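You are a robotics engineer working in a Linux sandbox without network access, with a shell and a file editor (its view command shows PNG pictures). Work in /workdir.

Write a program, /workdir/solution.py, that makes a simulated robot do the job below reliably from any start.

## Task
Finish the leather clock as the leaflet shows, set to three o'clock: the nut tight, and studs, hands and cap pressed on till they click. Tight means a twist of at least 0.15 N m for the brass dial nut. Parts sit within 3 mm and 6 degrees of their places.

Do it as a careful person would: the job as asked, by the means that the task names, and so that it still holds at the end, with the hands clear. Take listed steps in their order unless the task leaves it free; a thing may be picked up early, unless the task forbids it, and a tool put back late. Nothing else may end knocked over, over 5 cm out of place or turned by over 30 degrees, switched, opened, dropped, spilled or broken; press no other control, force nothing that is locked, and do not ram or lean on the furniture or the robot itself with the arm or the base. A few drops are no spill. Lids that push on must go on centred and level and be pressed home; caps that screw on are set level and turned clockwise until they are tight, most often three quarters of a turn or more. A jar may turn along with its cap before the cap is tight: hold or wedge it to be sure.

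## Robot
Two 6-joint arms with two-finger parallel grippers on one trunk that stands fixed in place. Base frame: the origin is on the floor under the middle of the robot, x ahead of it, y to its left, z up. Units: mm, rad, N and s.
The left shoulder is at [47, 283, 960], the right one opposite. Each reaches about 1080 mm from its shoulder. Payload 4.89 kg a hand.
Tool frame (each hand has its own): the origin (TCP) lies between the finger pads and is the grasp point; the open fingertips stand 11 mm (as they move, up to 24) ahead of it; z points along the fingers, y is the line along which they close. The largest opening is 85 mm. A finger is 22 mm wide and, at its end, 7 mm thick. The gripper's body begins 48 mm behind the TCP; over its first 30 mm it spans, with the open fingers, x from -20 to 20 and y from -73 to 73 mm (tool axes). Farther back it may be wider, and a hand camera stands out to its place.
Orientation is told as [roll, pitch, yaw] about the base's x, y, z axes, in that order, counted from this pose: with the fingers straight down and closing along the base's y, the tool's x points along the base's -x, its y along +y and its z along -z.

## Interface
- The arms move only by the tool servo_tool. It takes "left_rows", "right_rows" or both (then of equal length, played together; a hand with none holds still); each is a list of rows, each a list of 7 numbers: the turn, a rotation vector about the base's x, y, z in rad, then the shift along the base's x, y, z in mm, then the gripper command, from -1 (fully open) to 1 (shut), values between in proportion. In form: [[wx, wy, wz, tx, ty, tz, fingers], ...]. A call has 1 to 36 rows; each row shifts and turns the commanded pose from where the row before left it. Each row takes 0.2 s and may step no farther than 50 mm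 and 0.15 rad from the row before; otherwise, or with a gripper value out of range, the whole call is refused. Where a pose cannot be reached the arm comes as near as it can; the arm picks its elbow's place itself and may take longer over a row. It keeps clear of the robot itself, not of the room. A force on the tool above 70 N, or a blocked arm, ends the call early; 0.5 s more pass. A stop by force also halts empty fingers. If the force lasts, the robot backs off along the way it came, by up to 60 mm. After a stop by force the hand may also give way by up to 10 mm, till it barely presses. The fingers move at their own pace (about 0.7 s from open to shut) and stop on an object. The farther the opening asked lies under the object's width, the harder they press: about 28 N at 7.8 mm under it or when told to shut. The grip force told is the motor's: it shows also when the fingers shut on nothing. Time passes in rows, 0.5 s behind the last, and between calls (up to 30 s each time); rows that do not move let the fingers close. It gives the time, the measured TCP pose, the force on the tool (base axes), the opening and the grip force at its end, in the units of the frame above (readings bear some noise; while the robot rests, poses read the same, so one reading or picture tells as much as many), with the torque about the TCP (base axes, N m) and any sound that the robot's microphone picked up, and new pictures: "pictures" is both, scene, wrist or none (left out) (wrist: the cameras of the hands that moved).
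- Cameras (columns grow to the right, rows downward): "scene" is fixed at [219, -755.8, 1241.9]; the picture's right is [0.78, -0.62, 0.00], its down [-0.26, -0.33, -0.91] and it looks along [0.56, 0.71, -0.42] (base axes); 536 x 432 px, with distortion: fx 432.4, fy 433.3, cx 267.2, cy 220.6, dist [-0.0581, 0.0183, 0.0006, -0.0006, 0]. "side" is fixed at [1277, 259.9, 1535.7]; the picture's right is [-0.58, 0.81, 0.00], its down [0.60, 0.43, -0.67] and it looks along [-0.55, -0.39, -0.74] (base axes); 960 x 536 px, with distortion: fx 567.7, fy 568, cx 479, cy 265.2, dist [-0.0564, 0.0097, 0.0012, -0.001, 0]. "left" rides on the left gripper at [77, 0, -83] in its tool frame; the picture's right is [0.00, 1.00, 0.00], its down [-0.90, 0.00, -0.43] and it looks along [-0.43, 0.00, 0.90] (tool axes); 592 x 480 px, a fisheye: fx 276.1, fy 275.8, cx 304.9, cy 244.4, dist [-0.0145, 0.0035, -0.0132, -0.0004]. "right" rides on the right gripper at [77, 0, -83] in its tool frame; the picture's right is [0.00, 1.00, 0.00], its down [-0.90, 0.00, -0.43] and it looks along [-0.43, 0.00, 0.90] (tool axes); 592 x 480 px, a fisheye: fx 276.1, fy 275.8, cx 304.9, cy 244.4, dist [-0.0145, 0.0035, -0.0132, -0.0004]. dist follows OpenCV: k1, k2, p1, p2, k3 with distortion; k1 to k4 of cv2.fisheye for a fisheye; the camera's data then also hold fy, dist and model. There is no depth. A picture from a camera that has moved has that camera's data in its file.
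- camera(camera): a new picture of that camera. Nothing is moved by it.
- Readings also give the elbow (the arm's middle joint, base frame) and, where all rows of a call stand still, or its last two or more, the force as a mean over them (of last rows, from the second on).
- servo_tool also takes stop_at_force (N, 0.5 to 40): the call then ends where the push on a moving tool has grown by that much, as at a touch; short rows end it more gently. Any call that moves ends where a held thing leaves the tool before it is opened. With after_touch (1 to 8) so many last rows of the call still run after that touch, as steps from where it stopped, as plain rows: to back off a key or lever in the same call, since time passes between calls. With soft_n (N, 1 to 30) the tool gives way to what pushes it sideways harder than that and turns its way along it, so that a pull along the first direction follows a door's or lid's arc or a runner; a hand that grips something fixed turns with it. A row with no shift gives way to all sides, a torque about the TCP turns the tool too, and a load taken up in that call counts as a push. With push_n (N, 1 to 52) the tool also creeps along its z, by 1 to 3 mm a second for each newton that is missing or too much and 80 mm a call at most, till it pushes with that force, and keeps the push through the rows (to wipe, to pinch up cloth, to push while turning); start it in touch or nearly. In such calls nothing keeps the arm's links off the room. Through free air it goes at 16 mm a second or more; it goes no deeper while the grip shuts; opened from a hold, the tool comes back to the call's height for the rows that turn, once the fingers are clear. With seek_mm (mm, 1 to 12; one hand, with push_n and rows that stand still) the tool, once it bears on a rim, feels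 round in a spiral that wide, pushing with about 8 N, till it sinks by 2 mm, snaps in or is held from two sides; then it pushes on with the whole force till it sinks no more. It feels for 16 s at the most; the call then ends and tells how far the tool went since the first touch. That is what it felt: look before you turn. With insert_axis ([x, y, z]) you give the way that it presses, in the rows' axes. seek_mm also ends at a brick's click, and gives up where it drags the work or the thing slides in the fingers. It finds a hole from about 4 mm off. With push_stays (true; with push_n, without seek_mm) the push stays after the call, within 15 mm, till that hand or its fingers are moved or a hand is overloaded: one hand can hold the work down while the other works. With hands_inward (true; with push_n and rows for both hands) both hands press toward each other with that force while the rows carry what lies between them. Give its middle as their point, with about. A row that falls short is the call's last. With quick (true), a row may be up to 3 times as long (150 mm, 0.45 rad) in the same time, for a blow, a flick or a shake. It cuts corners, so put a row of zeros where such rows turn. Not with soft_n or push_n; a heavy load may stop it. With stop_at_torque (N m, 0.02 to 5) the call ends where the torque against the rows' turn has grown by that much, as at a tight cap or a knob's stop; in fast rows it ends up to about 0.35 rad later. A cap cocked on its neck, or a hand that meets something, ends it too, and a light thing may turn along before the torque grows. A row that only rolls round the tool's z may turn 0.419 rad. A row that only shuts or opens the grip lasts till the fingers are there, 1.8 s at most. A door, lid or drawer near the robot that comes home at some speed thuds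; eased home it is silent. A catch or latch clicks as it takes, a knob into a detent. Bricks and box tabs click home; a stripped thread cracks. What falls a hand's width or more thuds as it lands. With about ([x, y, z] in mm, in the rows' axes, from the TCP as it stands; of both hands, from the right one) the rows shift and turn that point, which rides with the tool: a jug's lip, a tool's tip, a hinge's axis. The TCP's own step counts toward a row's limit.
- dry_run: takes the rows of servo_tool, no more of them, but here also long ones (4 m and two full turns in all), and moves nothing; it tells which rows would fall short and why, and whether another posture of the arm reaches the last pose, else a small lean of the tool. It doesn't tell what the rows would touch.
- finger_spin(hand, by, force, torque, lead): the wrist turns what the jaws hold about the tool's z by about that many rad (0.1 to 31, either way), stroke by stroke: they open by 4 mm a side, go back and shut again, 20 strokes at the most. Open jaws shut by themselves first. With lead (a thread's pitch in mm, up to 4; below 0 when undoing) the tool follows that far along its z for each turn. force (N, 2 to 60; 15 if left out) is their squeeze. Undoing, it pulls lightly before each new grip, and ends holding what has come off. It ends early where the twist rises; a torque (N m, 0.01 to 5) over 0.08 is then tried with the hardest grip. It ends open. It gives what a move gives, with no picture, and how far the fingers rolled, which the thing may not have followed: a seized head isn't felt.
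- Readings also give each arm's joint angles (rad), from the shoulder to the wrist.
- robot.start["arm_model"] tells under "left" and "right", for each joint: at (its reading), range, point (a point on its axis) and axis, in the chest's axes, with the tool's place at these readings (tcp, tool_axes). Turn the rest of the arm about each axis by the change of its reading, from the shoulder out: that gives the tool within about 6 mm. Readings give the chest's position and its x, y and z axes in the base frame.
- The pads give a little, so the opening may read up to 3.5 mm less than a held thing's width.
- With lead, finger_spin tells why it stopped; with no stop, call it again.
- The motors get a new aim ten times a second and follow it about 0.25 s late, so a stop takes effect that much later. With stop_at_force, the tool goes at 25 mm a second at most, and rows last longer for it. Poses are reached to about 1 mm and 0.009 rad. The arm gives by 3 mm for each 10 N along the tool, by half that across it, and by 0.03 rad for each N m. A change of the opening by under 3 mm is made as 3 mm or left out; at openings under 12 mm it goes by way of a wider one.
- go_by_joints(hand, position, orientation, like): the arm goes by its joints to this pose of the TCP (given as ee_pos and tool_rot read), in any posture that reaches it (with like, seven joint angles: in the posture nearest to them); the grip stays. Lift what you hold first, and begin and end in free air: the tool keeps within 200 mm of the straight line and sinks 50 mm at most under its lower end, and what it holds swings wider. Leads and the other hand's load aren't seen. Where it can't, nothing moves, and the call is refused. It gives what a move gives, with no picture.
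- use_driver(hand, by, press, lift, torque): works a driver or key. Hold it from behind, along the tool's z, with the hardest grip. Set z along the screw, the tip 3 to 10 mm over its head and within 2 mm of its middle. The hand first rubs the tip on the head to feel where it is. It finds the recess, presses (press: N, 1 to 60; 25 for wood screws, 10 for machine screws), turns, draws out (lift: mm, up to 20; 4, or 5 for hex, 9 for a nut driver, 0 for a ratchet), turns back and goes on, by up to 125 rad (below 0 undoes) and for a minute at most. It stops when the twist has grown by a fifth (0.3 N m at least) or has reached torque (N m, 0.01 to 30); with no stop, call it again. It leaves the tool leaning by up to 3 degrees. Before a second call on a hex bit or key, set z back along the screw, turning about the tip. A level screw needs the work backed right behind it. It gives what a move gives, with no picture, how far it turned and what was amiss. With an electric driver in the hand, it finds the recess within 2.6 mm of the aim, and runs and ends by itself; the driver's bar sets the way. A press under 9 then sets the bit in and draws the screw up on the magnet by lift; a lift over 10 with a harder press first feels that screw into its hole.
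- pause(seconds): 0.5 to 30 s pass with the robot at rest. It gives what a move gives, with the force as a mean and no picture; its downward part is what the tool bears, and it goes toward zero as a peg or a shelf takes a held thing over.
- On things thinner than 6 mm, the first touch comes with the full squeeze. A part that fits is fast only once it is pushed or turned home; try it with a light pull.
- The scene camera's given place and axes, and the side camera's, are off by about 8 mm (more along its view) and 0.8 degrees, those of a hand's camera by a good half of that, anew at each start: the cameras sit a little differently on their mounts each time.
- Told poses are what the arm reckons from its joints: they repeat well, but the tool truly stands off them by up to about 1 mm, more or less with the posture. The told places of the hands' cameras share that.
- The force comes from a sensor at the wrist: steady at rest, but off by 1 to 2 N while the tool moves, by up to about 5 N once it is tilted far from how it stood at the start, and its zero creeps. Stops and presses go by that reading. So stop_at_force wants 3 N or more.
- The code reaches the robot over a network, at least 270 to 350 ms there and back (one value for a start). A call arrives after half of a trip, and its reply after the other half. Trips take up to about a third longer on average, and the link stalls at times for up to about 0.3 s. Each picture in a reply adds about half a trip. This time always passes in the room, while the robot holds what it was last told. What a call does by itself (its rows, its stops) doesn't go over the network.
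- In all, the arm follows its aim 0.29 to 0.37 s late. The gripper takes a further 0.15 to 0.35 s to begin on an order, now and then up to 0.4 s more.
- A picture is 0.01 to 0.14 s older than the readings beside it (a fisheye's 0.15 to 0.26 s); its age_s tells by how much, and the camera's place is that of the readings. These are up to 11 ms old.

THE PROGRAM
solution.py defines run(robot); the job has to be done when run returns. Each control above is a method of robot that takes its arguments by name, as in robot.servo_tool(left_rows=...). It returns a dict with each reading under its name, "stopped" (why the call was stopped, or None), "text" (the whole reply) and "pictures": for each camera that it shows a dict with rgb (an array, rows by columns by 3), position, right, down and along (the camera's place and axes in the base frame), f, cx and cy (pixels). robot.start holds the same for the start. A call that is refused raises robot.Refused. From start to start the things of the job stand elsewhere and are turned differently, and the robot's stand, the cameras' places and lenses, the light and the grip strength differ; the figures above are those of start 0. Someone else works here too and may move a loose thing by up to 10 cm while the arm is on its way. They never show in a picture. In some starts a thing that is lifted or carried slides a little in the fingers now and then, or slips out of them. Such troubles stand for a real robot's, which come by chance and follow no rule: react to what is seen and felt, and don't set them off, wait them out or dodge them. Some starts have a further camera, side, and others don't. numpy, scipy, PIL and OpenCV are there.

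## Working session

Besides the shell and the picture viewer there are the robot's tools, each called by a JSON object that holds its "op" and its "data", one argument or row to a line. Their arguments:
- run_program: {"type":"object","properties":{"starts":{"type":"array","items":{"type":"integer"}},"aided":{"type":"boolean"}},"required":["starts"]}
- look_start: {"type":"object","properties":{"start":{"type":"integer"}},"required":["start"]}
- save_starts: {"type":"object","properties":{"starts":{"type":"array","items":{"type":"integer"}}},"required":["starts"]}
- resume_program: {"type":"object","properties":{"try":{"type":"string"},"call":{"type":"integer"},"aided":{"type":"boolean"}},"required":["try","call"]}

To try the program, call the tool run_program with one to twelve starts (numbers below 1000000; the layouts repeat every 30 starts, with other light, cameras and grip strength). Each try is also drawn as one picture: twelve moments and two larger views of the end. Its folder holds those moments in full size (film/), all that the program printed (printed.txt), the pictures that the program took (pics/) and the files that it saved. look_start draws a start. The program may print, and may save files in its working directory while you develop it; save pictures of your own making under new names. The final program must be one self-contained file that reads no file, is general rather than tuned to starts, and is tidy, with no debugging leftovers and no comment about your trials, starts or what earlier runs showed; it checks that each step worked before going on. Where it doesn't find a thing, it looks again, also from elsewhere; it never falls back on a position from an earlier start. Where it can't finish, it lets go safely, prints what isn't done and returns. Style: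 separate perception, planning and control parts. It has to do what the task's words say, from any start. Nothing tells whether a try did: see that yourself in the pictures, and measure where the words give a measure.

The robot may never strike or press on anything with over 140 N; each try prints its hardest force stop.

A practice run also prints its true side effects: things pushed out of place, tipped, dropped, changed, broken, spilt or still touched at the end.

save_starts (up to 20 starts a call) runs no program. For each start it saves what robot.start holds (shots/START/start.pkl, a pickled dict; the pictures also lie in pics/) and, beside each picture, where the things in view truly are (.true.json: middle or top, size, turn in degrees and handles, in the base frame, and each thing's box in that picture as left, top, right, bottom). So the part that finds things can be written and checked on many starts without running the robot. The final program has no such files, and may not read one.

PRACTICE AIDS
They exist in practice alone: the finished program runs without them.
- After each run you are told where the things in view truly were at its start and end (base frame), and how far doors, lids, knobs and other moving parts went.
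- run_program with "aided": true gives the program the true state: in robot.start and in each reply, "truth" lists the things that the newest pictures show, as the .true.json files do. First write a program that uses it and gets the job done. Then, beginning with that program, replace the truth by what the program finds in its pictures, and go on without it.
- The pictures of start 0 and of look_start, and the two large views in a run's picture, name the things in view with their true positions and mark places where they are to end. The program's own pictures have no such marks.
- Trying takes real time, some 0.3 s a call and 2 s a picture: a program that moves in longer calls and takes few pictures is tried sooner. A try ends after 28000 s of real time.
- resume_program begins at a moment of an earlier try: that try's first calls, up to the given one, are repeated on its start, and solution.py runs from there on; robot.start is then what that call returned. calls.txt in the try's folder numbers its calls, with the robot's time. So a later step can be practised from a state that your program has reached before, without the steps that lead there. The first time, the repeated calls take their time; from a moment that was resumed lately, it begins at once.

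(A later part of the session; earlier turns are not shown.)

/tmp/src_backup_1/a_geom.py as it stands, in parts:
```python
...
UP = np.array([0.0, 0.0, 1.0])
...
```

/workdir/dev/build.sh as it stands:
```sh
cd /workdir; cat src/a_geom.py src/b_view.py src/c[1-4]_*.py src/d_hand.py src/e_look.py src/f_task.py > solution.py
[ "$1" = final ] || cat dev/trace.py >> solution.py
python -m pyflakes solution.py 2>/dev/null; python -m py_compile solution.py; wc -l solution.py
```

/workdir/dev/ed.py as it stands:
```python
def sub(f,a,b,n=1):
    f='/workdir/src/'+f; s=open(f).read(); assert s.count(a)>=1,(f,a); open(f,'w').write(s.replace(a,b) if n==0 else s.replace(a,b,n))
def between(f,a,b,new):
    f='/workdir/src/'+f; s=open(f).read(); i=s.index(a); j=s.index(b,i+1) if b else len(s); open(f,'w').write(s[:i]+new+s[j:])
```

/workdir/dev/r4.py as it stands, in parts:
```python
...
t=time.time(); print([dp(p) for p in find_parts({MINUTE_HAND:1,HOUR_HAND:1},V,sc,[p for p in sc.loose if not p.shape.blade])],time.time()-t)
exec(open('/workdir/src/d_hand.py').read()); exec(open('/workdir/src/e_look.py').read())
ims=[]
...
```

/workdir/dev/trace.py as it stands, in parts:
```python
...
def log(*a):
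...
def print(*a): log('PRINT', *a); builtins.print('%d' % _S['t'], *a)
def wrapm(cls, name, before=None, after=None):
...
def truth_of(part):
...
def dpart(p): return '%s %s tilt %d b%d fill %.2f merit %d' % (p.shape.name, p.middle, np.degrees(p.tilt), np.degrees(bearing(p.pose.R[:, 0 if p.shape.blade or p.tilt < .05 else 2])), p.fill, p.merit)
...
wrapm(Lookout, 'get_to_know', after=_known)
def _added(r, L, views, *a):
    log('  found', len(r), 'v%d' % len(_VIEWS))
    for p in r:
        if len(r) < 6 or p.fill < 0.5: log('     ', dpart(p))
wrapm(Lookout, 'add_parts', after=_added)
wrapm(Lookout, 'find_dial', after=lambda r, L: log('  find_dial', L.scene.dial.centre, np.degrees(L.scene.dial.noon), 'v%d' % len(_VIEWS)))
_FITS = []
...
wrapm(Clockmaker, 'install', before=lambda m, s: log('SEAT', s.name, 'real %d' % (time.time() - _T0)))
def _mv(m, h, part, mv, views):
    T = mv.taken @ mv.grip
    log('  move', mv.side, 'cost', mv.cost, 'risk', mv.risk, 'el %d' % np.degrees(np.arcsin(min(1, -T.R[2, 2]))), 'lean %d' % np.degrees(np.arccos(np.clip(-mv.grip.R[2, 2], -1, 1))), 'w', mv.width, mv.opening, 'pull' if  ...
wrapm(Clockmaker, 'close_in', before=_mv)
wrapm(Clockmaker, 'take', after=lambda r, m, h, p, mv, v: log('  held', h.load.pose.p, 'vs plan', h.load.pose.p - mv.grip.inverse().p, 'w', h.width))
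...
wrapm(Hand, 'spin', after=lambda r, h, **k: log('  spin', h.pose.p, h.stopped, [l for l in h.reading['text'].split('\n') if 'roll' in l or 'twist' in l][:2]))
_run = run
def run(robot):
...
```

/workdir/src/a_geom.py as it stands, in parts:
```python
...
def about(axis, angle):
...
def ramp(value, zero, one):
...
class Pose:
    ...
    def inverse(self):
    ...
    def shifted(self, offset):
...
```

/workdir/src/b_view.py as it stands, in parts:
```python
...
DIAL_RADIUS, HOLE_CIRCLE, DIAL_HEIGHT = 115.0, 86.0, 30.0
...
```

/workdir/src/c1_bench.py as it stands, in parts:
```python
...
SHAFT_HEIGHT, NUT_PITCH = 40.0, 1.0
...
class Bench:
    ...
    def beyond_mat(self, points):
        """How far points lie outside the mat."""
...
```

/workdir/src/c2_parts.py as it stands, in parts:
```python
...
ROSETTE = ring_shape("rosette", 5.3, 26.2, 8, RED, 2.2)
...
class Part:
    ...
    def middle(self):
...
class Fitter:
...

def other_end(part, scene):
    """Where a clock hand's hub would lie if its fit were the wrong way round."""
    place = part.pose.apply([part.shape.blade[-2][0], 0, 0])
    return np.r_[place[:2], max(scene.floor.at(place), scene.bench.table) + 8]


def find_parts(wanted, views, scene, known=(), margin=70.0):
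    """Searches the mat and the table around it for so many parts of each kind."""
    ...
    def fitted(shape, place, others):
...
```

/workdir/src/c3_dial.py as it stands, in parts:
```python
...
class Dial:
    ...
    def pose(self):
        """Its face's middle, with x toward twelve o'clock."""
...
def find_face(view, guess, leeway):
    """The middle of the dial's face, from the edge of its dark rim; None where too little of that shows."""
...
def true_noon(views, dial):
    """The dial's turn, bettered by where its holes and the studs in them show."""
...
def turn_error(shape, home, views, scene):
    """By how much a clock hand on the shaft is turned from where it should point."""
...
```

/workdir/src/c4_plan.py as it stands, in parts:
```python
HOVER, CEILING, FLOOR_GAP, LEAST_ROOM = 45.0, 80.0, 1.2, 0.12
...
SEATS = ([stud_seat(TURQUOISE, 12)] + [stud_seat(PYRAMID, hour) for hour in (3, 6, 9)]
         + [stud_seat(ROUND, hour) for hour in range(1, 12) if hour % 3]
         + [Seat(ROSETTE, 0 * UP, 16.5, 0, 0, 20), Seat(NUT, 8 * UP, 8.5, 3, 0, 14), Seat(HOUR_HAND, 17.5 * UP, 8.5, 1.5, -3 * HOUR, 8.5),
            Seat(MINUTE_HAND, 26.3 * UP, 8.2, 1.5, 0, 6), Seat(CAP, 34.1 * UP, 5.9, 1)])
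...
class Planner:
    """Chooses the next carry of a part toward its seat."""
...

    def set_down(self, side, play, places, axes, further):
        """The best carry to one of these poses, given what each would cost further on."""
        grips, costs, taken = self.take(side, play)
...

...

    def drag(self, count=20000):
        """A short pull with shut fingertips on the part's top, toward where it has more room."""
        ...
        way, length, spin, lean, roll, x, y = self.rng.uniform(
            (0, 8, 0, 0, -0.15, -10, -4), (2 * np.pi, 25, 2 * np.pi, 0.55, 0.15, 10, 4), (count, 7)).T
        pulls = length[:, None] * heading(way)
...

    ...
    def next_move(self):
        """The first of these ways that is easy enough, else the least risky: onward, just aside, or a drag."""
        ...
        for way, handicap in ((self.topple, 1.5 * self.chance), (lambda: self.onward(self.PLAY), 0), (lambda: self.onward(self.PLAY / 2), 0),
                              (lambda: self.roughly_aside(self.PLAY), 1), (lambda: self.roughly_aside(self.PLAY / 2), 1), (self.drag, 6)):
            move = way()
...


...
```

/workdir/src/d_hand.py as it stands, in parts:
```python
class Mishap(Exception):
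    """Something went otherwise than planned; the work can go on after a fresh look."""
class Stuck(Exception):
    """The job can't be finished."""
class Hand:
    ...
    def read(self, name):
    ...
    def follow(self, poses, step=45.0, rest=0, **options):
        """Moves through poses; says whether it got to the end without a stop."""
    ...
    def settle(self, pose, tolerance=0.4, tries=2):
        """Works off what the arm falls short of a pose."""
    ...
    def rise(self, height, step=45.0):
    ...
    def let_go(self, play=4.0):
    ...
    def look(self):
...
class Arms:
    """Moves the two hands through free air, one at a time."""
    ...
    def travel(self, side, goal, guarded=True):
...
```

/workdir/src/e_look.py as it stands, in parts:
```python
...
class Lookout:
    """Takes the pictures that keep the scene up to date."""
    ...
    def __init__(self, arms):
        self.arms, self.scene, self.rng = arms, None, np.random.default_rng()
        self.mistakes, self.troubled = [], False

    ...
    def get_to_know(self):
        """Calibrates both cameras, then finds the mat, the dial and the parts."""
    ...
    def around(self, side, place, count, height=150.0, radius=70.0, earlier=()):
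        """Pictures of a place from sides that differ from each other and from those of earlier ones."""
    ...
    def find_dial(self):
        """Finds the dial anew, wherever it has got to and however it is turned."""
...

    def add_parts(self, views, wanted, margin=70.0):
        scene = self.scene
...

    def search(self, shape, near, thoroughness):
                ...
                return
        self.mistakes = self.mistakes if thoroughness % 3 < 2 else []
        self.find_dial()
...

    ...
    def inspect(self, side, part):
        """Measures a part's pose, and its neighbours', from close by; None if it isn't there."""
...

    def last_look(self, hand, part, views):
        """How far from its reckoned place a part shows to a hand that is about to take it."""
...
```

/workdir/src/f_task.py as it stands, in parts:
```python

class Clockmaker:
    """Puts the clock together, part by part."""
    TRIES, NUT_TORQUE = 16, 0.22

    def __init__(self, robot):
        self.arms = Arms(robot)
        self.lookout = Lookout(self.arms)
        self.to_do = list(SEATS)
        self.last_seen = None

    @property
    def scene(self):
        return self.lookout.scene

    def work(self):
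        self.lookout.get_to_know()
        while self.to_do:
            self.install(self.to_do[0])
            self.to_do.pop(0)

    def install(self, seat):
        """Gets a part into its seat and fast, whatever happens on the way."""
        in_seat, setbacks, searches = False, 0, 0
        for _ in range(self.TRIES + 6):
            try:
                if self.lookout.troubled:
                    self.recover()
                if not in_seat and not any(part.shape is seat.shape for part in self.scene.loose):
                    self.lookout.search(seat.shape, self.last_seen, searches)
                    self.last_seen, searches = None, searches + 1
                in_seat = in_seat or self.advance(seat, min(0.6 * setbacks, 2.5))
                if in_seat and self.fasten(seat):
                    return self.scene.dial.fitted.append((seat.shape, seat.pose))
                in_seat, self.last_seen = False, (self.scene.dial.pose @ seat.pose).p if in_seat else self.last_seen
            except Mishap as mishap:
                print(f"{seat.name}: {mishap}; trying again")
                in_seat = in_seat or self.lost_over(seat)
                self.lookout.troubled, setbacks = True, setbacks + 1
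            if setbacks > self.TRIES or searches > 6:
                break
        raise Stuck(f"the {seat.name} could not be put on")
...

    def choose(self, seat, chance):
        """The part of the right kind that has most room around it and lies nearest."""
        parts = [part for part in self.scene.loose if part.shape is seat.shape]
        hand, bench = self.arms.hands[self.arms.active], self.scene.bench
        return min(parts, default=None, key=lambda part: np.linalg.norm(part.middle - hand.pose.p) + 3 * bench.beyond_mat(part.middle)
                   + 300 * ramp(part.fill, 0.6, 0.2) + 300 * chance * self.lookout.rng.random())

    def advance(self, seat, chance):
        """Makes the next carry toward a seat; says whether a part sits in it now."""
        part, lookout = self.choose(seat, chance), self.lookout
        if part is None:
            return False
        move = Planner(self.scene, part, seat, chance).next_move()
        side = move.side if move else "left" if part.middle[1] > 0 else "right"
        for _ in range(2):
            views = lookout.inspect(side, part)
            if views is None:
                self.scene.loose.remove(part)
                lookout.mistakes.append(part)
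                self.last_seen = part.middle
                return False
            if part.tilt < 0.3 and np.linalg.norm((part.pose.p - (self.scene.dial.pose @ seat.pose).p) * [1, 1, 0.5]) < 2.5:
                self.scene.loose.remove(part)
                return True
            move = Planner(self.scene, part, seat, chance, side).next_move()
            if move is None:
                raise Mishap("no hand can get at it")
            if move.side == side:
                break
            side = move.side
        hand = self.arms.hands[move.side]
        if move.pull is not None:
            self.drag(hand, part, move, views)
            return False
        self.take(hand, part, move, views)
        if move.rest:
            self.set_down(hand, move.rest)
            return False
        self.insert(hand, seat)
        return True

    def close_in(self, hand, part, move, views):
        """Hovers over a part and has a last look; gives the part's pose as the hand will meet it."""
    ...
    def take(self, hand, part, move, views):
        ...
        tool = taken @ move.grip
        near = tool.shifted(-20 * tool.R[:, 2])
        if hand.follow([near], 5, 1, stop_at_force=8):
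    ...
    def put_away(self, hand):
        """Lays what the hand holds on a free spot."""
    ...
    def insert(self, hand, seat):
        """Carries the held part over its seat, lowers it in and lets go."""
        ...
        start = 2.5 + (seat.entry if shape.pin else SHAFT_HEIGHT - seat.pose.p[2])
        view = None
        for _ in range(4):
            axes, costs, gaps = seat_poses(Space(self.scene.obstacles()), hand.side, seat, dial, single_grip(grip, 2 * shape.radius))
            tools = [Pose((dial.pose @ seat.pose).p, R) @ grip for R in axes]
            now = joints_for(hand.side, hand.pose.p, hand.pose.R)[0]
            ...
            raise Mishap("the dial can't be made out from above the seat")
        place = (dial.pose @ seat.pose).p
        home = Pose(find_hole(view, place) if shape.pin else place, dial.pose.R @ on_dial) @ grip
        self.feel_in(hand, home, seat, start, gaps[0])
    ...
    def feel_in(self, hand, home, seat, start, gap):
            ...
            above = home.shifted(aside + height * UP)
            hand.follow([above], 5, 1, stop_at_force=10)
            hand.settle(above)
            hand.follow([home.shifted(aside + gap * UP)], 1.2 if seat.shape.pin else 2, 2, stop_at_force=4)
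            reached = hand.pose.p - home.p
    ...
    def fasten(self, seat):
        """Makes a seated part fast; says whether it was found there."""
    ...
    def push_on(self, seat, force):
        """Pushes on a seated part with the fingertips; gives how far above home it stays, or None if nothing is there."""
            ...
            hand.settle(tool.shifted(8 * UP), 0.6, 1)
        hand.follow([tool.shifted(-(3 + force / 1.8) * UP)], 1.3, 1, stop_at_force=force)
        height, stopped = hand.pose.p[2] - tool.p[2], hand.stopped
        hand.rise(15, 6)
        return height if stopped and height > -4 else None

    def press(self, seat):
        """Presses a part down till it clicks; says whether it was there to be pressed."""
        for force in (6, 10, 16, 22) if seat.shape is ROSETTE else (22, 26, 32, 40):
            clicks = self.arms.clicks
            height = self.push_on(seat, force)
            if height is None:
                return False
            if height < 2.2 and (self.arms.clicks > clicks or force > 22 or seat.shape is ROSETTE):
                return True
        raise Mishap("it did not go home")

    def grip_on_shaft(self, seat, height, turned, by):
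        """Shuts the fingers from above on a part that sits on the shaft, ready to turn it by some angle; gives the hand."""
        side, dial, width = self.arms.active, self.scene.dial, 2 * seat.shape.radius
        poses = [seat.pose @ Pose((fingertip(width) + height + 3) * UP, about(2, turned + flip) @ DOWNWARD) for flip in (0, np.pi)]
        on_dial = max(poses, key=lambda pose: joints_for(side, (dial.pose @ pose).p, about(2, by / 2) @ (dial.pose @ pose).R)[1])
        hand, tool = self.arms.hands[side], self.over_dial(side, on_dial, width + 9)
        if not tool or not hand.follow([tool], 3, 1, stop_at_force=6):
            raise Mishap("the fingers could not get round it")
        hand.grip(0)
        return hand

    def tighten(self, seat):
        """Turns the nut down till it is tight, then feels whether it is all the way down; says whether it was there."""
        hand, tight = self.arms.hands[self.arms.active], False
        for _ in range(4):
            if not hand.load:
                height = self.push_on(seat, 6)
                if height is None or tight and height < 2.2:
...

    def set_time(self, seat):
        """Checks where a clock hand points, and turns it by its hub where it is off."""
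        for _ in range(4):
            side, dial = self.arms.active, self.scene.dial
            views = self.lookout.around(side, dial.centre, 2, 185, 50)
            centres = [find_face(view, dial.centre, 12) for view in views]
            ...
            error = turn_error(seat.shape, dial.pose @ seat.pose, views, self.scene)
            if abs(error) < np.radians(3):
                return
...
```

```bash
cd /workdir; cp -r src src_bak_023; cat > /tmp/e1.py <<'EOF'
exec(open('/workdir/dev/ed.py').read())
F='f_task.py'
between(F,'class Clockmaker:','    def choose(self',
'''class Clockmaker:
    """Puts the clock together, part by part."""
    ROUNDS, SETBACKS, SEARCHES, NUT_TORQUE = 45, 16, 6, 0.22

    def __init__(self, robot):
        self.arms = Arms(robot)
        self.lookout = Lookout(self.arms)
        self.to_do = list(SEATS)
        self.at_seat, self.lost_near = False, None

    @property
    def scene(self):
        return self.lookout.scene

    def home(self, seat):
        return self.scene.dial.pose @ seat.pose

    def work(self):
        self.lookout.get_to_know()
        while self.to_do:
            self.install(self.to_do[0])
            self.to_do.pop(0)
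        for seat in SEATS:
            if seat.shape.blade and abs(self.lookout.pointing(seat)) > np.radians(6):
                self.to_do.append(seat)
                raise Stuck(f"the {seat.name} has been turned since it was set")

    def install(self, seat):
        """Gets a part into its seat and fast, whatever happens on the way."""
        self.at_seat, troubled, setbacks, searches = False, False, 0, 0
        for attempt in range(self.ROUNDS):
            try:
                if troubled:
                    self.recover(seat)
                    troubled = False
                if not self.at_seat:
                    searches += self.make_sure_of(seat.shape, searches)
                    self.advance(seat, min(0.6 * setbacks + 0.3 * max(attempt - 4, 0), 2.5))
                if self.at_seat and self.fasten(seat):
                    self.scene.dial.fitted.append((seat.shape, seat.pose))
                    return
                if self.at_seat:
                    self.at_seat, self.lost_near = False, self.home(seat).p
            except Mishap as mishap:
                print(f"{seat.name}: {mishap}; trying again")
                troubled, setbacks = True, setbacks + 1
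            if setbacks > self.SETBACKS or searches > self.SEARCHES:
                break
        raise Stuck(f"the {seat.name} could not be put on")

    def recover(self, seat):
        """Empties the hands, makes sure of the dial and finds out whether the part has got into its seat."""
        for hand in self.arms.hands.values():
            if hand.load and hand.width > 4:
                self.put_away(hand)
            elif hand.load:
                self.lost_near, hand.load = hand.pose.p, None
        self.lookout.find_dial()
        if self.at_seat and self.sits_in(seat):
            self.lost_near = None
        else:
            self.at_seat = False

    def sits_in(self, seat):
        """Feels whether a part is in a seat; one that is only perched on the shaft is taken off again."""
        height = self.push_on(seat, 6)
        if height is not None and height < (seat.slack + 1.7 if seat.shape.pin else seat.entry - 2.3):
            return True
        if height is not None and not seat.shape.pin:
            self.take_off(seat, height)
        elif height is not None or self.lost_near is None:
            self.lost_near = self.home(seat).p
        return False

    def make_sure_of(self, shape, thoroughness):
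        """Looks for a part that has gone astray, and everywhere if none of its kind is at hand; says whether it came to that."""
        if self.lost_near is not None:
            self.lookout.search_near(shape, self.lost_near)
            self.lost_near = None
        if any(part.shape is shape for part in self.scene.loose):
            return False
        self.lookout.search(shape, thoroughness)
        return True

''')
between(F,'    def choose(self','    def close_in(self',
'''    def choose(self, seat, chance):
        """The part of the right kind that is surest and nearest; first of all, one that has fallen on the dial."""
        hand, bench = self.arms.hands[self.arms.active], self.scene.bench

        def bother(part):
            on_dial = np.linalg.norm((part.middle - self.scene.dial.centre)[:2]) < DIAL_RADIUS
            return (np.linalg.norm(part.middle - hand.pose.p) + 3 * bench.beyond_mat(part.middle) - 500 * on_dial
                    + 300 * ramp(part.fill, 0.6, 0.2) + 300 * chance * self.lookout.rng.random())

        return min((part for part in self.scene.loose if part.shape is seat.shape), default=None, key=bother)

    def advance(self, seat, chance):
        """Makes the next carry toward a seat."""
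        part, lookout = self.choose(seat, chance), self.lookout
        if part is None:
            return
        move = Planner(self.scene, part, seat, chance).next_move()
        side = move.side if move else "left" if part.middle[1] > 0 else "right"
        for _ in range(2):
            views = lookout.inspect(side, part)
            if views is None or stands_at(part, self.home(seat)):
                self.scene.loose.remove(part)
                lookout.mistakes += [] if views else [part]
                self.at_seat, self.lost_near = (True, None) if views else (False, part.middle)
                return
            move = Planner(self.scene, part, seat, chance, side).next_move()
            if move is None:
                raise Mishap("no hand can get at it")
            if move.side == side:
                break
            side = move.side
        hand = self.arms.hands[move.side]
        if move.pull is not None:
            self.drag(hand, part, move)
            return
        self.take(hand, part, move, views)
        if move.rest:
            self.set_down(hand, move.rest)
        else:
            self.insert(hand, seat)

''')
between(F,'    def close_in(self','        near = tool.shifted(-20',
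'''    def hover(self, hand, move):
        tool = move.taken @ move.grip
        hand.opening = move.opening
        self.arms.travel(hand.side, tool.shifted(-HOVER * tool.R[:, 2]))

    def take(self, hand, part, move, views):
        self.hover(hand, move)
        taken = move.taken.shifted(self.lookout.last_look(hand, part, views))
        tool = taken @ move.grip
''')
between(F,'    def drag(self','    def set_down(self',
'''    def drag(self, hand, part, move):
        self.hover(hand, move)
        hand.look()
        tool = move.taken @ move.grip
        hand.follow([tool.shifted(4 * UP)], 4, 1, stop_at_force=6)
        hand.follow([tool.shifted(-3.5 * UP)], 0.8, 1, stop_at_force=3)
        hand.follow([Pose(hand.pose.p + move.pull - 2.5 * UP, tool.R)], 2, 2, stop_at_force=15)
        hand.rise(20, 4)
        part.pose = part.pose.shifted(move.pull / 2)

''')
sub(F,'''        view = None
        for _ in range(4):''','''        self.at_seat = True
        for _ in range(4):''')
sub(F,"tools = [Pose((dial.pose @ seat.pose).p, R) @ grip for R in axes]","tools = [Pose(self.home(seat).p, R) @ grip for R in axes]")
sub(F,"place = (dial.pose @ seat.pose).p\n        home = Pose(find_hole","place = self.home(seat).p\n        home = Pose(find_hole")
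sub(F,'''            hand.follow([above], 5, 1, stop_at_force=10)
            hand.settle(above)
''','''            if hand.follow([above], 5, 1, stop_at_force=10):
                hand.settle(above)
            elif hand.pose.p[2] > above.p[2] + 2:
                hand.rise(20, 8)
                raise Mishap("something is in its way")
''')
sub(F,'''        hand.follow([tool.shifted(-(3 + force / 1.8) * UP)], 1.3, 1, stop_at_force=force)
        height, stopped = hand.pose.p[2] - tool.p[2], hand.stopped
        hand.rise(15, 6)
        return height if stopped and height > -4 else None
''','''            hand.follow([tool.shifted(-(3 + force / 1.2) * UP)], 1.3, 1, stop_at_force=force)
        height = hand.pose.p[2] - tool.p[2]
        hand.rise(15, 6)
        return height if height > -4 else None
''')
between(F,'    def press(self','    def grip_on_shaft(self',
'''    def press(self, seat):
        """Presses a part down till it clicks; says whether it was there to be pressed."""
        for force in (6, 10, 16, 22) if seat.shape is ROSETTE else (22, 26, 32, 40):
            clicks = self.arms.clicks
            height = self.push_on(seat, force)
            clicked = self.arms.clicks > clicks
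            if height is None or seat.shape.pin and not clicked and not self.lookout.shows_in(seat):
                return False
            if height < 2.2 and (clicked or force > 22 or seat.shape is ROSETTE):
                return True
            if height > seat.entry - 2.3:
                break
        if not seat.shape.pin:
            self.take_off(seat, height)
        raise Mishap("it did not go home")

    def take_off(self, seat, height):
        turned = self.lookout.pointing(seat) if seat.shape.blade else 0
        hand = self.grip_on_shaft(seat, height, turned, 0)
        if hand.width < seat.shape.radius:
            hand.let_go()
        else:
            hand.load = Part(seat.shape, hand.pose.inverse() @ self.home(seat) @ Pose(height * UP, about(2, turned)))
        hand.rise(SHAFT_HEIGHT, 3)
        if hand.load:
            self.put_away(hand)

''')
between(F,'    def set_time(self','            if abs(error) <',
'''    def set_time(self, seat):
        """Checks where a clock hand points, and turns it by its hub where it is off."""
        for _ in range(4):
            error = self.lookout.pointing(seat)
''')
E='e_look.py'
sub(E,"self.mistakes, self.troubled = [], False","self.mistakes = []")
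between(E,'    def add_parts(self','        self.mistakes = self.mistakes if',
'''    def add_parts(self, views, wanted, margin=70.0, least_fill=0.0):
        scene = self.scene
        found = find_parts(wanted, views, scene, scene.loose + scene.dial.parts + self.mistakes, margin)
        scene.loose += [part for part in found if part.fill > least_fill]

    def search_near(self, shape, place):
        views = self.around(self.arms.active, np.r_[place[:2], self.scene.bench.level], 3, 220, 80)
        self.add_parts(views, {shape: 1}, 200, 0.5)

    def search(self, shape, thoroughness):
        """Looks over the whole bench for the parts that are missing."""
        scene = self.scene
''')
sub(E,'''    def last_look(self''','''    def shows_in(self, seat):
        home = self.scene.dial.pose @ seat.pose
        part = Part(seat.shape, home)
        return bool(self.inspect(self.arms.active, part)) and stands_at(part, home)

    def pointing(self, seat):
        """By how much the clock hand on a seat is turned from where it should point."""
        dial = self.scene.dial
        for _ in range(4):
            views = self.around(self.arms.active, dial.centre, 2, 185, 50)
            centres = [find_face(view, dial.centre, 12) for view in views]
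            if views and all(centre is not None and np.linalg.norm(centre - dial.centre) < 3 for centre in centres):
                dial.noon = true_noon(views, dial)
                return turn_error(seat.shape, dial.pose @ seat.pose, views, self.scene)
            self.find_dial()
        raise Mishap("the dial can't be made out")

    def last_look(self''')
sub('c2_parts.py','''def other_end(part''','''def stands_at(part, home):
    return part.tilt < 0.3 and np.linalg.norm((part.pose.p - home.p) * [1, 1, 0.5]) < 2.5


def other_end(part''')
P='c4_plan.py'
sub(P,"(0, 8, 0, 0, -0.15, -10, -4), (2 * np.pi, 25,","(0, 8, 0, 0, -0.15, -10, -4), (2 * np.pi, 16,")
sub(P,"(self.drag, 6)):","(self.drag, 8 - self.chance)):")
EOF
python /tmp/e1.py; sed -n '/def push_on/,/def press/p' src/f_task.py
```

```text
    def push_on(self, seat, force):
        """Pushes on a seated part with the fingertips; gives how far above home it stays, or None if nothing is there."""
        for _ in range(3):
            planned = plan_press(self.scene, seat, self.arms.active)
            if planned is None:
                raise Mishap("no hand can press it")
            hand, tool = self.arms.hands[planned[0]], self.over_dial(*planned, seat.press_opening)
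            if tool:
                break
        else:
            raise Mishap("the dial can't be made out from above the seat")
        if hand.follow([tool.shifted(8 * UP)], 4, 1, stop_at_force=min(force, 8)):
            hand.settle(tool.shifted(8 * UP), 0.6, 1)
            hand.follow([tool.shifted(-(3 + force / 1.2) * UP)], 1.3, 1, stop_at_force=force)
        height = hand.pose.p[2] - tool.p[2]
        hand.rise(15, 6)
        return height if height > -4 else None

    def press(self, seat):
```

```bash
cd /workdir; cat > /tmp/e2.py <<'EOF'
exec(open('/workdir/dev/ed.py').read())
F='f_task.py'
sub(F,'''            hand.follow([tool.shifted(-(3 + force / 1.2)''','''        hand.follow([tool.shifted(-(3 + force / 1.2)''')
sub('c4_plan.py',"(self.drag, 8 - self.chance)):","(self.drag, 8 + self.chance * self.rng.normal())):")
s=open('/workdir/dev/trace.py').read()
a=s.index('def _added'); b=s.index("wrapm(Lookout, 'find_dial'")
s=s[:a]+'''_fp = find_parts
def find_parts(*a):
    r = _fp(*a); log('  found', len(r), 'v%d' % len(_VIEWS))
    for p in r:
        if len(r) < 6 or p.fill < 0.5: log('     ', dpart(p), truth_of(p))
    return r
'''+s[b:]
s=s.replace("def _mv(m, h, part, mv, views):","def _mv(m, h, mv):").replace("'close_in'","'hover'")
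s=s.replace("_run = run","wrapm(Clockmaker, 'sits_in', after=lambda r, m, s: log('  sits_in', r))\nwrapm(Lookout, 'shows_in', after=lambda r, m, s: log('  shows_in', r))\n_run = run")
open('/workdir/dev/trace.py','w').write(s)
EOF
python /tmp/e2.py; sh dev/build.sh; sed -n '/def set_time/,$p' src/f_task.py; free -m
```

```text
2260 solution.py
    def set_time(self, seat):
        """Checks where a clock hand points, and turns it by its hub where it is off."""
        for _ in range(4):
            error = self.lookout.pointing(seat)
            if abs(error) < np.radians(3):
                return
            hand = self.grip_on_shaft(seat, 0, error, -error)
            hand.follow([Pose(hand.pose.p, about(2, -error * share) @ hand.pose.R) for share in np.linspace(0.1, 1, 10)], rest=1)
            hand.let_go()
            hand.rise(40, 10)
        raise Mishap("it does not point where it should")

    def leave(self):
        """Empties the hands and takes them away from the bench."""
        for side, hand in self.arms.hands.items():
            try:
                if hand.load and hand.width > 4:
                    self.put_away(hand)
            except (Mishap, Stuck):
                if hand.width > 4:
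                    hand.follow([hand.pose.shifted(-150 * UP)], 4, stop_at_force=4)
                hand.let_go()
            hand.load = None
            try:
                self.arms.park(side)
            except Mishap:
                hand.rise(60, 10)


def run(robot):
    maker = Clockmaker(robot)
    try:
        maker.work()
    except (Stuck, Mishap, robot.Refused) as trouble:
        print(f"Giving up: {trouble}. Not done: {', '.join(seat.name for seat in maker.to_do)}.")
    else:
        print("The clock is finished and set to three o'clock.")
    finally:
        maker.leave()
               total        used        free      shared  buff/cache   available
Mem:            3984         326        3605          13         280        3658
Swap:              0           0           0
```

{"op": "run_program", "data": {
  "starts": [0,1,2,4,7,11,12,19],
  "aided": true
}}

```text
start 0: the program ran to its end; ended at 2229 s after 843 calls; force stops 0; side effects: none; picture: runs/023_start0/film.png
truly, at the start (base frame, mm): leather clock dial middle [801.0, -98.0, 778.0], turned -90.0 degrees; leather rosette middle [692.0, 244.0, 748.0], turned 179.0 degrees; turquoise stud middle [653.0, 173.0, 755.0], turned 97.0 degrees; round silver stud middle [791.0, 99.0, 752.0], turned 110.0 degrees; round silver stud middle [639.0, -250.0, 752.0], turned 169.0 degrees; black pyramid stud middle [828.0, -242.0, 753.0], turned -85.0 degrees; round silver stud middle [812.0, 46.0, 752.0], turned -149.0 degrees; round silver stud middle [950.0, -449.0, 752.0], turned 46.0 degrees; black pyramid stud middle [653.0, 97.0, 754.0], turned -60.0 degrees; round silver stud middle [810.0, -450.0, 752.0], turned 92.0 degrees; round silver stud middle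 [984.0, 82.0, 743.0], turned -67.0 degrees; black pyramid stud middle [750.0, -459.0, 754.0], turned 17.0 degrees; round silver stud middle [872.0, 246.0, 752.0], turned 72.0 degrees; round silver stud middle [903.0, -450.0, 752.0], turned -159.0 degrees; brass dial nut middle [781.0, 261.0, 748.0], turned 125.0 degrees; short hour hand middle [937.0, -258.0, 748.0], turned -70.0 degrees
truly, at the end (base frame, mm): leather clock dial middle [801.0, -97.0, 778.0], turned -90.0 degrees; leather rosette middle [790.0, -97.0, 777.0], turned -144.0 degrees; turquoise stud middle [876.0, -97.0, 776.0], turned 83.0 degrees; round silver stud middle [833.0, -172.0, 775.0], turned -171.0 degrees; round silver stud middle [747.0, -172.0, 775.0], turned -96.0 degrees; black pyramid stud middle [790.0, -183.0, 776.0], turned 1.0 degrees; round silver stud middle [865.0, -140.0, 775.0], turned -128.0 degrees; round silver stud middle [865.0, -54.0, 775.0], turned -160.0 degrees; black pyramid stud middle [790.0, -11.0, 776.0], turned -90.0 degrees; round silver stud middle [716.0, -141.0, 775.0], turned -112.0 degrees; round silver stud middle [747.0, -23.0, 775.0], turned 175.0 degrees; black pyramid stud middle [704.0, -98.0, 776.0], turned 91.0 degrees; round silver stud middle [833.0, -23.0, 775.0], turned -50.0 degrees; round silver stud middle [716.0, -55.0, 775.0], turned -96.0 degrees; brass dial nut middle [790.0, -97.0, 785.0], turned 140.0 degrees; short hour hand middle [791.0, -120.0, 795.0], turned -89.0 degrees
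205 turquoise stud at 12 o'clock: the turquoise stud is no longer where it was; trying again
2223 The clock is finished and set to three o'clock.

start 1: the program did not end by itself; ended at 1299 s after 532 calls; force stops 0; side effects: none; picture: runs/023_start1/film.png
truly, at the start (base frame, mm): leather clock dial middle [822.0, -131.0, 778.0], turned -92.0 degrees; leather rosette middle [667.0, 78.0, 748.0], turned 100.0 degrees; turquoise stud middle [859.0, 20.0, 753.0], turned 106.0 degrees; round silver stud middle [975.0, -221.0, 752.0], turned -102.0 degrees; round silver stud middle [694.0, -274.0, 752.0], turned 154.0 degrees; black pyramid stud middle [943.0, -352.0, 754.0], turned 92.0 degrees; round silver stud middle [813.0, 80.0, 752.0], turned 45.0 degrees; round silver stud middle [944.0, -465.0, 752.0], turned 17.0 degrees; black pyramid stud middle [938.0, 220.0, 754.0], turned 129.0 degrees; round silver stud middle [806.0, -406.0, 752.0], turned 80.0 degrees; round silver stud middle [959.0, 64.0, 752.0], turned 158.0 degrees; black pyramid stud middle [680.0, -350.0, 754.0], turned -24.0 degrees; round silver stud middle [775.0, 196.0, 752.0], turned -64.0 degrees; round silver stud middle [791.0, -331.0, 752.0], turned 163.0 degrees; brass dial nut middle [732.0, 62.0, 748.0], turned 29.0 degrees; short hour hand middle [634.0, -131.0, 748.0], turned -147.0 degrees
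truly, at the end (base frame, mm): leather clock dial middle [822.0, -131.0, 778.0], turned -92.0 degrees; leather rosette middle [667.0, 78.0, 748.0], turned 100.0 degrees; turquoise stud middle [897.0, -134.0, 776.0], turned 132.0 degrees; round silver stud middle [852.0, -207.0, 775.0], turned -93.0 degrees; round silver stud middle [735.0, -171.0, 775.0], turned 105.0 degrees; black pyramid stud middle [808.0, -217.0, 776.0], turned 89.0 degrees; round silver stud middle [884.0, -176.0, 775.0], turned 150.0 degrees; round silver stud middle [944.0, -461.0, 752.0], turned 99.0 degrees; black pyramid stud middle [814.0, -45.0, 776.0], turned 88.0 degrees; round silver stud middle [738.0, -85.0, 775.0], turned 124.0 degrees; round silver stud middle [771.0, -55.0, 775.0], turned -172.0 degrees; black pyramid stud middle [725.0, -128.0, 776.0], turned -3.0 degrees; round silver stud middle [772.0, 193.0, 752.0], turned -142.0 degrees; round silver stud middle [766.0, -204.0, 775.0], turned 105.0 degrees; brass dial nut middle [732.0, 62.0, 748.0], turned 29.0 degrees; short hour hand middle [634.0, -131.0, 748.0], turned -147.0 degrees

start 2: the program ran to its end; ended at 3074 s after 1207 calls; force stops 0; side effects: none; picture: runs/023_start2/film.png
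truly, at the start (base frame, mm): leather clock dial middle [814.0, -65.0, 778.0], turned -89.0 degrees; leather rosette middle [672.0, 227.0, 748.0], turned 94.0 degrees; turquoise stud middle [798.0, 131.0, 755.0], turned -125.0 degrees; round silver stud middle [949.0, 304.0, 752.0], turned -9.0 degrees; round silver stud middle [819.0, -216.0, 752.0], turned -67.0 degrees; black pyramid stud middle [936.0, -210.0, 754.0], turned -177.0 degrees; round silver stud middle [937.0, 137.0, 752.0], turned 77.0 degrees; round silver stud middle [758.0, -329.0, 752.0], turned 36.0 degrees; black pyramid stud middle [782.0, 192.0, 754.0], turned 89.0 degrees; round silver stud middle [658.0, -110.0, 752.0], turned 67.0 degrees; round silver stud middle [838.0, 77.0, 752.0], turned 26.0 degrees; black pyramid stud middle [865.0, -196.0, 753.0], turned 167.0 degrees; round silver stud middle [727.0, 328.0, 745.0], turned -160.0 degrees; round silver stud middle [692.0, -381.0, 752.0], turned -176.0 degrees; brass dial nut middle [644.0, 114.0, 748.0], turned 49.0 degrees; short hour hand middle [697.0, -317.0, 748.0], turned 164.0 degrees
truly, at the end (base frame, mm): leather clock dial middle [815.0, -64.0, 778.0], turned -89.0 degrees; leather rosette middle [804.0, -63.0, 777.0], turned 91.0 degrees; turquoise stud middle [890.0, -62.0, 776.0], turned -151.0 degrees; round silver stud middle [759.0, 10.0, 775.0], turned 162.0 degrees; round silver stud middle [848.0, -138.0, 775.0], turned 125.0 degrees; black pyramid stud middle [718.0, -65.0, 776.0], turned -179.0 degrees; round silver stud middle [762.0, -139.0, 775.0], turned -165.0 degrees; round silver stud middle [877.0, -20.0, 775.0], turned 52.0 degrees; black pyramid stud middle [802.0, 22.0, 776.0], turned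 91.0 degrees; round silver stud middle [845.0, 11.0, 775.0], turned 170.0 degrees; round silver stud middle [879.0, -106.0, 775.0], turned 144.0 degrees; black pyramid stud middle [805.0, -150.0, 776.0], turned 91.0 degrees; round silver stud middle [728.0, -22.0, 775.0], turned 144.0 degrees; round silver stud middle [730.0, -108.0, 775.0], turned -113.0 degrees; brass dial nut middle [804.0, -64.0, 785.0], turned 12.0 degrees; short hour hand middle [804.0, -86.0, 795.0], turned -89.0 degrees
949 round stud at 4 o'clock: the fingers did not close on it as they should; trying again
991 round stud at 4 o'clock: the round stud is no longer where it was; trying again
1030 round stud at 4 o'clock: the fingers did not close on it as they should; trying again
1070 round stud at 4 o'clock: the fingers did not close on it as they should; trying again
1128 round stud at 4 o'clock: the fingers did not close on it as they should; trying again
1213 round stud at 4 o'clock: the fingers did not close on it as they should; trying again
1263 round stud at 4 o'clock: the fingers did not close on it as they should; trying again
1294 round stud at 4 o'clock: the round stud is no longer where it was; trying again
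1366 round stud at 4 o'clock: the round stud has slipped out; trying again
3068 The clock is finished and set to three o'clock.

start 4: the program ran to its end; ended at 3670 s after 1450 calls; force stops 0; side effects: none; picture: runs/023_start4/film.png
truly, at the start (base frame, mm): leather clock dial middle [810.0, -104.0, 778.0], turned 88.0 degrees; leather rosette middle [614.0, -17.0, 746.0], turned -70.0 degrees; turquoise stud middle [755.0, 42.0, 755.0], turned -153.0 degrees; round silver stud middle [736.0, 177.0, 752.0], turned 97.0 degrees; round silver stud middle [654.0, -369.0, 752.0], turned 72.0 degrees; black pyramid stud middle [788.0, -494.0, 754.0], turned 113.0 degrees; round silver stud middle [696.0, 218.0, 752.0], turned -58.0 degrees; round silver stud middle [652.0, -455.0, 752.0], turned -87.0 degrees; black pyramid stud middle [940.0, 68.0, 753.0], turned -97.0 degrees; round silver stud middle [863.0, -509.0, 752.0], turned -28.0 degrees; round silver stud middle [935.0, 169.0, 752.0], turned -144.0 degrees; black pyramid stud middle [733.0, -529.0, 743.0], turned -111.0 degrees; round silver stud middle [686.0, 141.0, 752.0], turned 177.0 degrees; round silver stud middle [921.0, -474.0, 752.0], turned 8.0 degrees; brass dial nut middle [762.0, 98.0, 748.0], turned 71.0 degrees; short hour hand middle [609.0, -296.0, 748.0], turned 112.0 degrees
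truly, at the end (base frame, mm): leather clock dial middle [810.0, -104.0, 778.0], turned 88.0 degrees; leather rosette middle [614.0, -17.0, 746.0], turned -70.0 degrees; turquoise stud middle [735.0, -102.0, 776.0], turned 177.0 degrees; round silver stud middle [866.0, -31.0, 775.0], turned 155.0 degrees; round silver stud middle [748.0, -59.0, 775.0], turned 163.0 degrees; black pyramid stud middle [907.0, -107.0, 776.0], turned 90.0 degrees; round silver stud middle [897.0, -63.0, 775.0], turned -174.0 degrees; round silver stud middle [862.0, -180.0, 775.0], turned -112.0 degrees; black pyramid stud middle [823.0, -18.0, 776.0], turned -90.0 degrees; round silver stud middle [863.0, -509.0, 752.0], turned -28.0 degrees; round silver stud middle [894.0, -149.0, 775.0], turned 155.0 degrees; black pyramid stud middle [819.0, -190.0, 776.0], turned -93.0 degrees; round silver stud middle [780.0, -29.0, 775.0], turned -161.0 degrees; round silver stud middle [921.0, -474.0, 752.0], turned 8.0 degrees; brass dial nut middle [763.0, 98.0, 748.0], turned 71.0 degrees; short hour hand middle [609.0, -296.0, 748.0], turned 112.0 degrees
1806 round stud at 5 o'clock: the fingers met something; trying again
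2274 round stud at 10 o'clock: no hand can get at it; trying again
2415 round stud at 10 o'clock: the round stud is no longer where it was; trying again
2494 round stud at 10 o'clock: the round stud is no longer where it was; trying again
2608 round stud at 10 o'clock: the round stud is no longer where it was; trying again
2938 round stud at 10 o'clock: the round stud is no longer where it was; trying again
3061 round stud at 10 o'clock: the round stud is no longer where it was; trying again
3083 round stud at 10 o'clock: the round stud is no longer where it was; trying again
3182 round stud at 10 o'clock: the round stud is no longer where it was; trying again
3247 round stud at 10 o'clock: the round stud is no longer where it was; trying again
3388 round stud at 10 o'clock: the round stud is no longer where it was; trying again
3411 round stud at 10 o'clock: the round stud is no longer where it was; trying again
3436 round stud at 10 o'clock: the round stud is no longer where it was; trying again
3524 round stud at 10 o'clock: the fingers did not close on it as they should; trying again
3556 round stud at 10 o'clock: the round stud is no longer where it was; trying again
3647 round stud at 10 o'clock: the fingers did not close on it as they should; trying again
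3665 Giving up: the round stud at 10 o'clock could not be put on. Not done: round stud at 10 o'clock, round stud at 11 o'clock, rosette, nut, hour hand, minute hand, cap.

start 7: the program ran to its end; ended at 2388 s after 919 calls; force stops 0; side effects: none; picture: runs/023_start7/film.png
truly, at the start (base frame, mm): leather clock dial middle [806.0, 66.0, 778.0], turned -91.0 degrees; leather rosette middle [651.0, 231.0, 748.0], turned -13.0 degrees; turquoise stud middle [846.0, 384.0, 753.0], turned -127.0 degrees; round silver stud middle [833.0, -82.0, 752.0], turned 133.0 degrees; round silver stud middle [924.0, -138.0, 752.0], turned 141.0 degrees; black pyramid stud middle [954.0, -97.0, 754.0], turned -108.0 degrees; round silver stud middle [893.0, 417.0, 752.0], turned 143.0 degrees; round silver stud middle [669.0, -275.0, 752.0], turned 128.0 degrees; black pyramid stud middle [776.0, 253.0, 754.0], turned -26.0 degrees; round silver stud middle [963.0, 33.0, 752.0], turned -180.0 degrees; round silver stud middle [964.0, 411.0, 752.0], turned -177.0 degrees; black pyramid stud middle [925.0, -301.0, 754.0], turned -89.0 degrees; round silver stud middle [792.0, 346.0, 754.0], turned 151.0 degrees; round silver stud middle [780.0, -287.0, 752.0], turned -134.0 degrees; brass dial nut middle [706.0, 416.0, 748.0], turned -147.0 degrees; short hour hand middle [610.0, 65.0, 739.0], turned 112.0 degrees
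truly, at the end (base frame, mm): leather clock dial middle [808.0, 65.0, 778.0], turned -91.0 degrees; leather rosette middle [796.0, 65.0, 777.0], turned 8.0 degrees; turquoise stud middle [883.0, 65.0, 776.0], turned -86.0 degrees; round silver stud middle [753.0, -9.0, 775.0], turned -99.0 degrees; round silver stud middle [722.0, 23.0, 775.0], turned 175.0 degrees; black pyramid stud middle [796.0, -21.0, 776.0], turned -179.0 degrees; round silver stud middle [754.0, 140.0, 775.0], turned -127.0 degrees; round silver stud middle [722.0, 109.0, 775.0], turned 173.0 degrees; black pyramid stud middle [711.0, 66.0, 776.0], turned 0.0 degrees; round silver stud middle [839.0, -9.0, 775.0], turned -111.0 degrees; round silver stud middle [840.0, 139.0, 775.0], turned -160.0 degrees; black pyramid stud middle [797.0, 151.0, 776.0], turned 89.0 degrees; round silver stud middle [871.0, 22.0, 775.0], turned -147.0 degrees; round silver stud middle [871.0, 108.0, 775.0], turned 155.0 degrees; brass dial nut middle [797.0, 65.0, 785.0], turned -149.0 degrees; short hour hand middle [796.0, 43.0, 795.0], turned -90.0 degrees
422 pyramid stud at 9 o'clock: the pyramid stud is no longer where it was; trying again
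2382 The clock is finished and set to three o'clock.

start 11: the program ran to its end; ended at 2228 s after 836 calls; force stops 0; side effects: none; picture: runs/023_start11/film.png
truly, at the start (base frame, mm): leather clock dial middle [821.0, -39.0, 778.0], turned -92.0 degrees; leather rosette middle [731.0, 156.0, 748.0], turned -141.0 degrees; turquoise stud middle [812.0, 290.0, 755.0], turned 133.0 degrees; round silver stud middle [920.0, 108.0, 752.0], turned -150.0 degrees; round silver stud middle [944.0, -194.0, 752.0], turned -113.0 degrees; black pyramid stud middle [828.0, -430.0, 744.0], turned 153.0 degrees; round silver stud middle [955.0, 112.0, 752.0], turned 82.0 degrees; round silver stud middle [934.0, -288.0, 752.0], turned -38.0 degrees; black pyramid stud middle [739.0, 294.0, 754.0], turned 11.0 degrees; round silver stud middle [778.0, -325.0, 752.0], turned -173.0 degrees; round silver stud middle [985.0, 383.0, 743.0], turned 49.0 degrees; black pyramid stud middle [774.0, -437.0, 744.0], turned -85.0 degrees; round silver stud middle [680.0, 244.0, 752.0], turned -149.0 degrees; round silver stud middle [777.0, -175.0, 752.0], turned -80.0 degrees; brass dial nut middle [819.0, 237.0, 748.0], turned 168.0 degrees; short hour hand middle [947.0, -384.0, 748.0], turned 30.0 degrees
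truly, at the end (base frame, mm): leather clock dial middle [822.0, -38.0, 778.0], turned -92.0 degrees; leather rosette middle [811.0, -37.0, 777.0], turned -114.0 degrees; turquoise stud middle [897.0, -40.0, 776.0], turned 129.0 degrees; round silver stud middle [883.0, -83.0, 775.0], turned 100.0 degrees; round silver stud middle [851.0, -113.0, 775.0], turned 159.0 degrees; black pyramid stud middle [725.0, -34.0, 776.0], turned -3.0 degrees; round silver stud middle [738.0, 8.0, 775.0], turned 87.0 degrees; round silver stud middle [856.0, 36.0, 775.0], turned 173.0 degrees; black pyramid stud middle [808.0, -123.0, 776.0], turned -3.0 degrees; round silver stud middle [735.0, -78.0, 775.0], turned 160.0 degrees; round silver stud middle [887.0, 3.0, 775.0], turned 121.0 degrees; black pyramid stud middle [814.0, 49.0, 776.0], turned 178.0 degrees; round silver stud middle [770.0, 39.0, 775.0], turned -111.0 degrees; round silver stud middle [765.0, -110.0, 775.0], turned 161.0 degrees; brass dial nut middle [811.0, -37.0, 785.0], turned 122.0 degrees; short hour hand middle [810.0, -60.0, 795.0], turned -92.0 degrees
2222 The clock is finished and set to three o'clock.

start 12: the program ran to its end; ended at 4555 s after 1995 calls; force stops 0; side effects: none; picture: runs/023_start12/film.png
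truly, at the start (base frame, mm): leather clock dial middle [853.0, -123.0, 778.0], turned 89.0 degrees; leather rosette middle [713.0, 219.0, 748.0], turned -20.0 degrees; turquoise stud middle [958.0, 20.0, 755.0], turned -18.0 degrees; round silver stud middle [775.0, 87.0, 752.0], turned 112.0 degrees; round silver stud middle [796.0, -407.0, 752.0], turned -97.0 degrees; black pyramid stud middle [669.0, -290.0, 754.0], turned -161.0 degrees; round silver stud middle [681.0, 164.0, 752.0], turned 83.0 degrees; round silver stud middle [865.0, -452.0, 752.0], turned 59.0 degrees; black pyramid stud middle [828.0, 155.0, 752.0], turned 15.0 degrees; round silver stud middle [671.0, -429.0, 752.0], turned -173.0 degrees; round silver stud middle [813.0, 225.0, 752.0], turned 171.0 degrees; black pyramid stud middle [909.0, -444.0, 754.0], turned -116.0 degrees; round silver stud middle [964.0, 229.0, 752.0], turned 79.0 degrees; round silver stud middle [724.0, -338.0, 752.0], turned 105.0 degrees; brass dial nut middle [786.0, 43.0, 748.0], turned 18.0 degrees; short hour hand middle [643.0, -84.0, 748.0], turned 99.0 degrees
truly, at the end (base frame, mm): leather clock dial middle [853.0, -119.0, 778.0], turned 89.0 degrees; leather rosette middle [864.0, -119.0, 777.0], turned -15.0 degrees; turquoise stud middle [778.0, -118.0, 776.0], turned -47.0 degrees; round silver stud middle [822.0, -44.0, 775.0], turned 158.0 degrees; round silver stud middle [906.0, -194.0, 775.0], turned 107.0 degrees; black pyramid stud middle [950.0, -120.0, 776.0], turned -180.0 degrees; round silver stud middle [908.0, -45.0, 775.0], turned 50.0 degrees; round silver stud middle [820.0, -193.0, 775.0], turned -130.0 degrees; black pyramid stud middle [863.0, -205.0, 776.0], turned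 -91.0 degrees; round silver stud middle [789.0, -161.0, 775.0], turned -112.0 degrees; round silver stud middle [938.0, -163.0, 775.0], turned 32.0 degrees; black pyramid stud middle [865.0, -33.0, 776.0], turned -89.0 degrees; round silver stud middle [939.0, -77.0, 775.0], turned -173.0 degrees; round silver stud middle [790.0, -75.0, 775.0], turned 143.0 degrees; brass dial nut middle [864.0, -119.0, 785.0], turned -22.0 degrees; short hour hand middle [864.0, -97.0, 795.0], turned 89.0 degrees
444 pyramid stud at 3 o'clock: it would not go in; trying again
2201 minute hand: it does not point where it should; trying again
2347 minute hand: it does not point where it should; trying again
2491 minute hand: it does not point where it should; trying again
2641 minute hand: it does not point where it should; trying again
2789 minute hand: it does not point where it should; trying again
2939 minute hand: it does not point where it should; trying again
3086 minute hand: it does not point where it should; trying again
3232 minute hand: it does not point where it should; trying again
3379 minute hand: it does not point where it should; trying again
3524 minute hand: it does not point where it should; trying again
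3674 minute hand: it does not point where it should; trying again
3821 minute hand: it does not point where it should; trying again
3965 minute hand: it does not point where it should; trying again
4110 minute hand: it does not point where it should; trying again
4256 minute hand: it does not point where it should; trying again
4403 minute hand: it does not point where it should; trying again
4550 minute hand: it does not point where it should; trying again
4550 Giving up: the minute hand could not be put on. Not done: minute hand, cap.

start 19: the program ran to its end; ended at 3076 s after 1168 calls; force stops 0; side effects: none; picture: runs/023_start19/film.png
truly, at the start (base frame, mm): leather clock dial middle [801.0, 7.0, 778.0], turned -90.0 degrees; leather rosette middle [788.0, 390.0, 745.0], turned 50.0 degrees; turquoise stud middle [883.0, 370.0, 755.0], turned -27.0 degrees; round silver stud middle [781.0, 284.0, 752.0], turned 113.0 degrees; round silver stud middle [673.0, -306.0, 752.0], turned -27.0 degrees; black pyramid stud middle [950.0, -294.0, 754.0], turned -105.0 degrees; round silver stud middle [649.0, 61.0, 752.0], turned 20.0 degrees; round silver stud middle [814.0, -142.0, 752.0], turned 20.0 degrees; black pyramid stud middle [822.0, 160.0, 754.0], turned -142.0 degrees; round silver stud middle [986.0, -48.0, 743.0], turned 3.0 degrees; round silver stud middle [939.0, 148.0, 752.0], turned -97.0 degrees; black pyramid stud middle [930.0, -147.0, 754.0], turned -85.0 degrees; round silver stud middle [659.0, 322.0, 752.0], turned -167.0 degrees; round silver stud middle [817.0, -350.0, 752.0], turned -167.0 degrees; brass dial nut middle [776.0, 233.0, 748.0], turned 16.0 degrees; short hour hand middle [760.0,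 -352.0, 748.0], turned -33.0 degrees
truly, at the end (base frame, mm): leather clock dial middle [801.0, 7.0, 778.0], turned -90.0 degrees; leather rosette middle [790.0, 7.0, 777.0], turned -11.0 degrees; turquoise stud middle [876.0, 7.0, 776.0], turned -152.0 degrees; round silver stud middle [747.0, -67.0, 775.0], turned 166.0 degrees; round silver stud middle [716.0, 50.0, 775.0], turned -162.0 degrees; black pyramid stud middle [790.0, 93.0, 776.0], turned -90.0 degrees; round silver stud middle [716.0, -36.0, 775.0], turned -179.0 degrees; round silver stud middle [833.0, -67.0, 775.0], turned 114.0 degrees; black pyramid stud middle [790.0, -79.0, 776.0], turned 179.0 degrees; round silver stud middle [865.0, 50.0, 775.0], turned -171.0 degrees; round silver stud middle [865.0, -36.0, 775.0], turned 32.0 degrees; black pyramid stud middle [704.0, 7.0, 776.0], turned -90.0 degrees; round silver stud middle [747.0, 82.0, 775.0], turned -107.0 degrees; round silver stud middle [833.0, 82.0, 775.0], turned 147.0 degrees; brass dial nut middle [790.0, 7.0, 785.0], turned -25.0 degrees; short hour hand middle [790.0, -15.0, 795.0], turned -90.0 degrees
540 pyramid stud at 9 o'clock: the pyramid stud is no longer where it was; trying again
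1144 round stud at 4 o'clock: the fingers did not close on it as they should; trying again
1905 round stud at 10 o'clock: the fingers did not close on it as they should; trying again
1949 round stud at 10 o'clock: the fingers did not close on it as they should; trying again
3070 The clock is finished and set to three o'clock.
```

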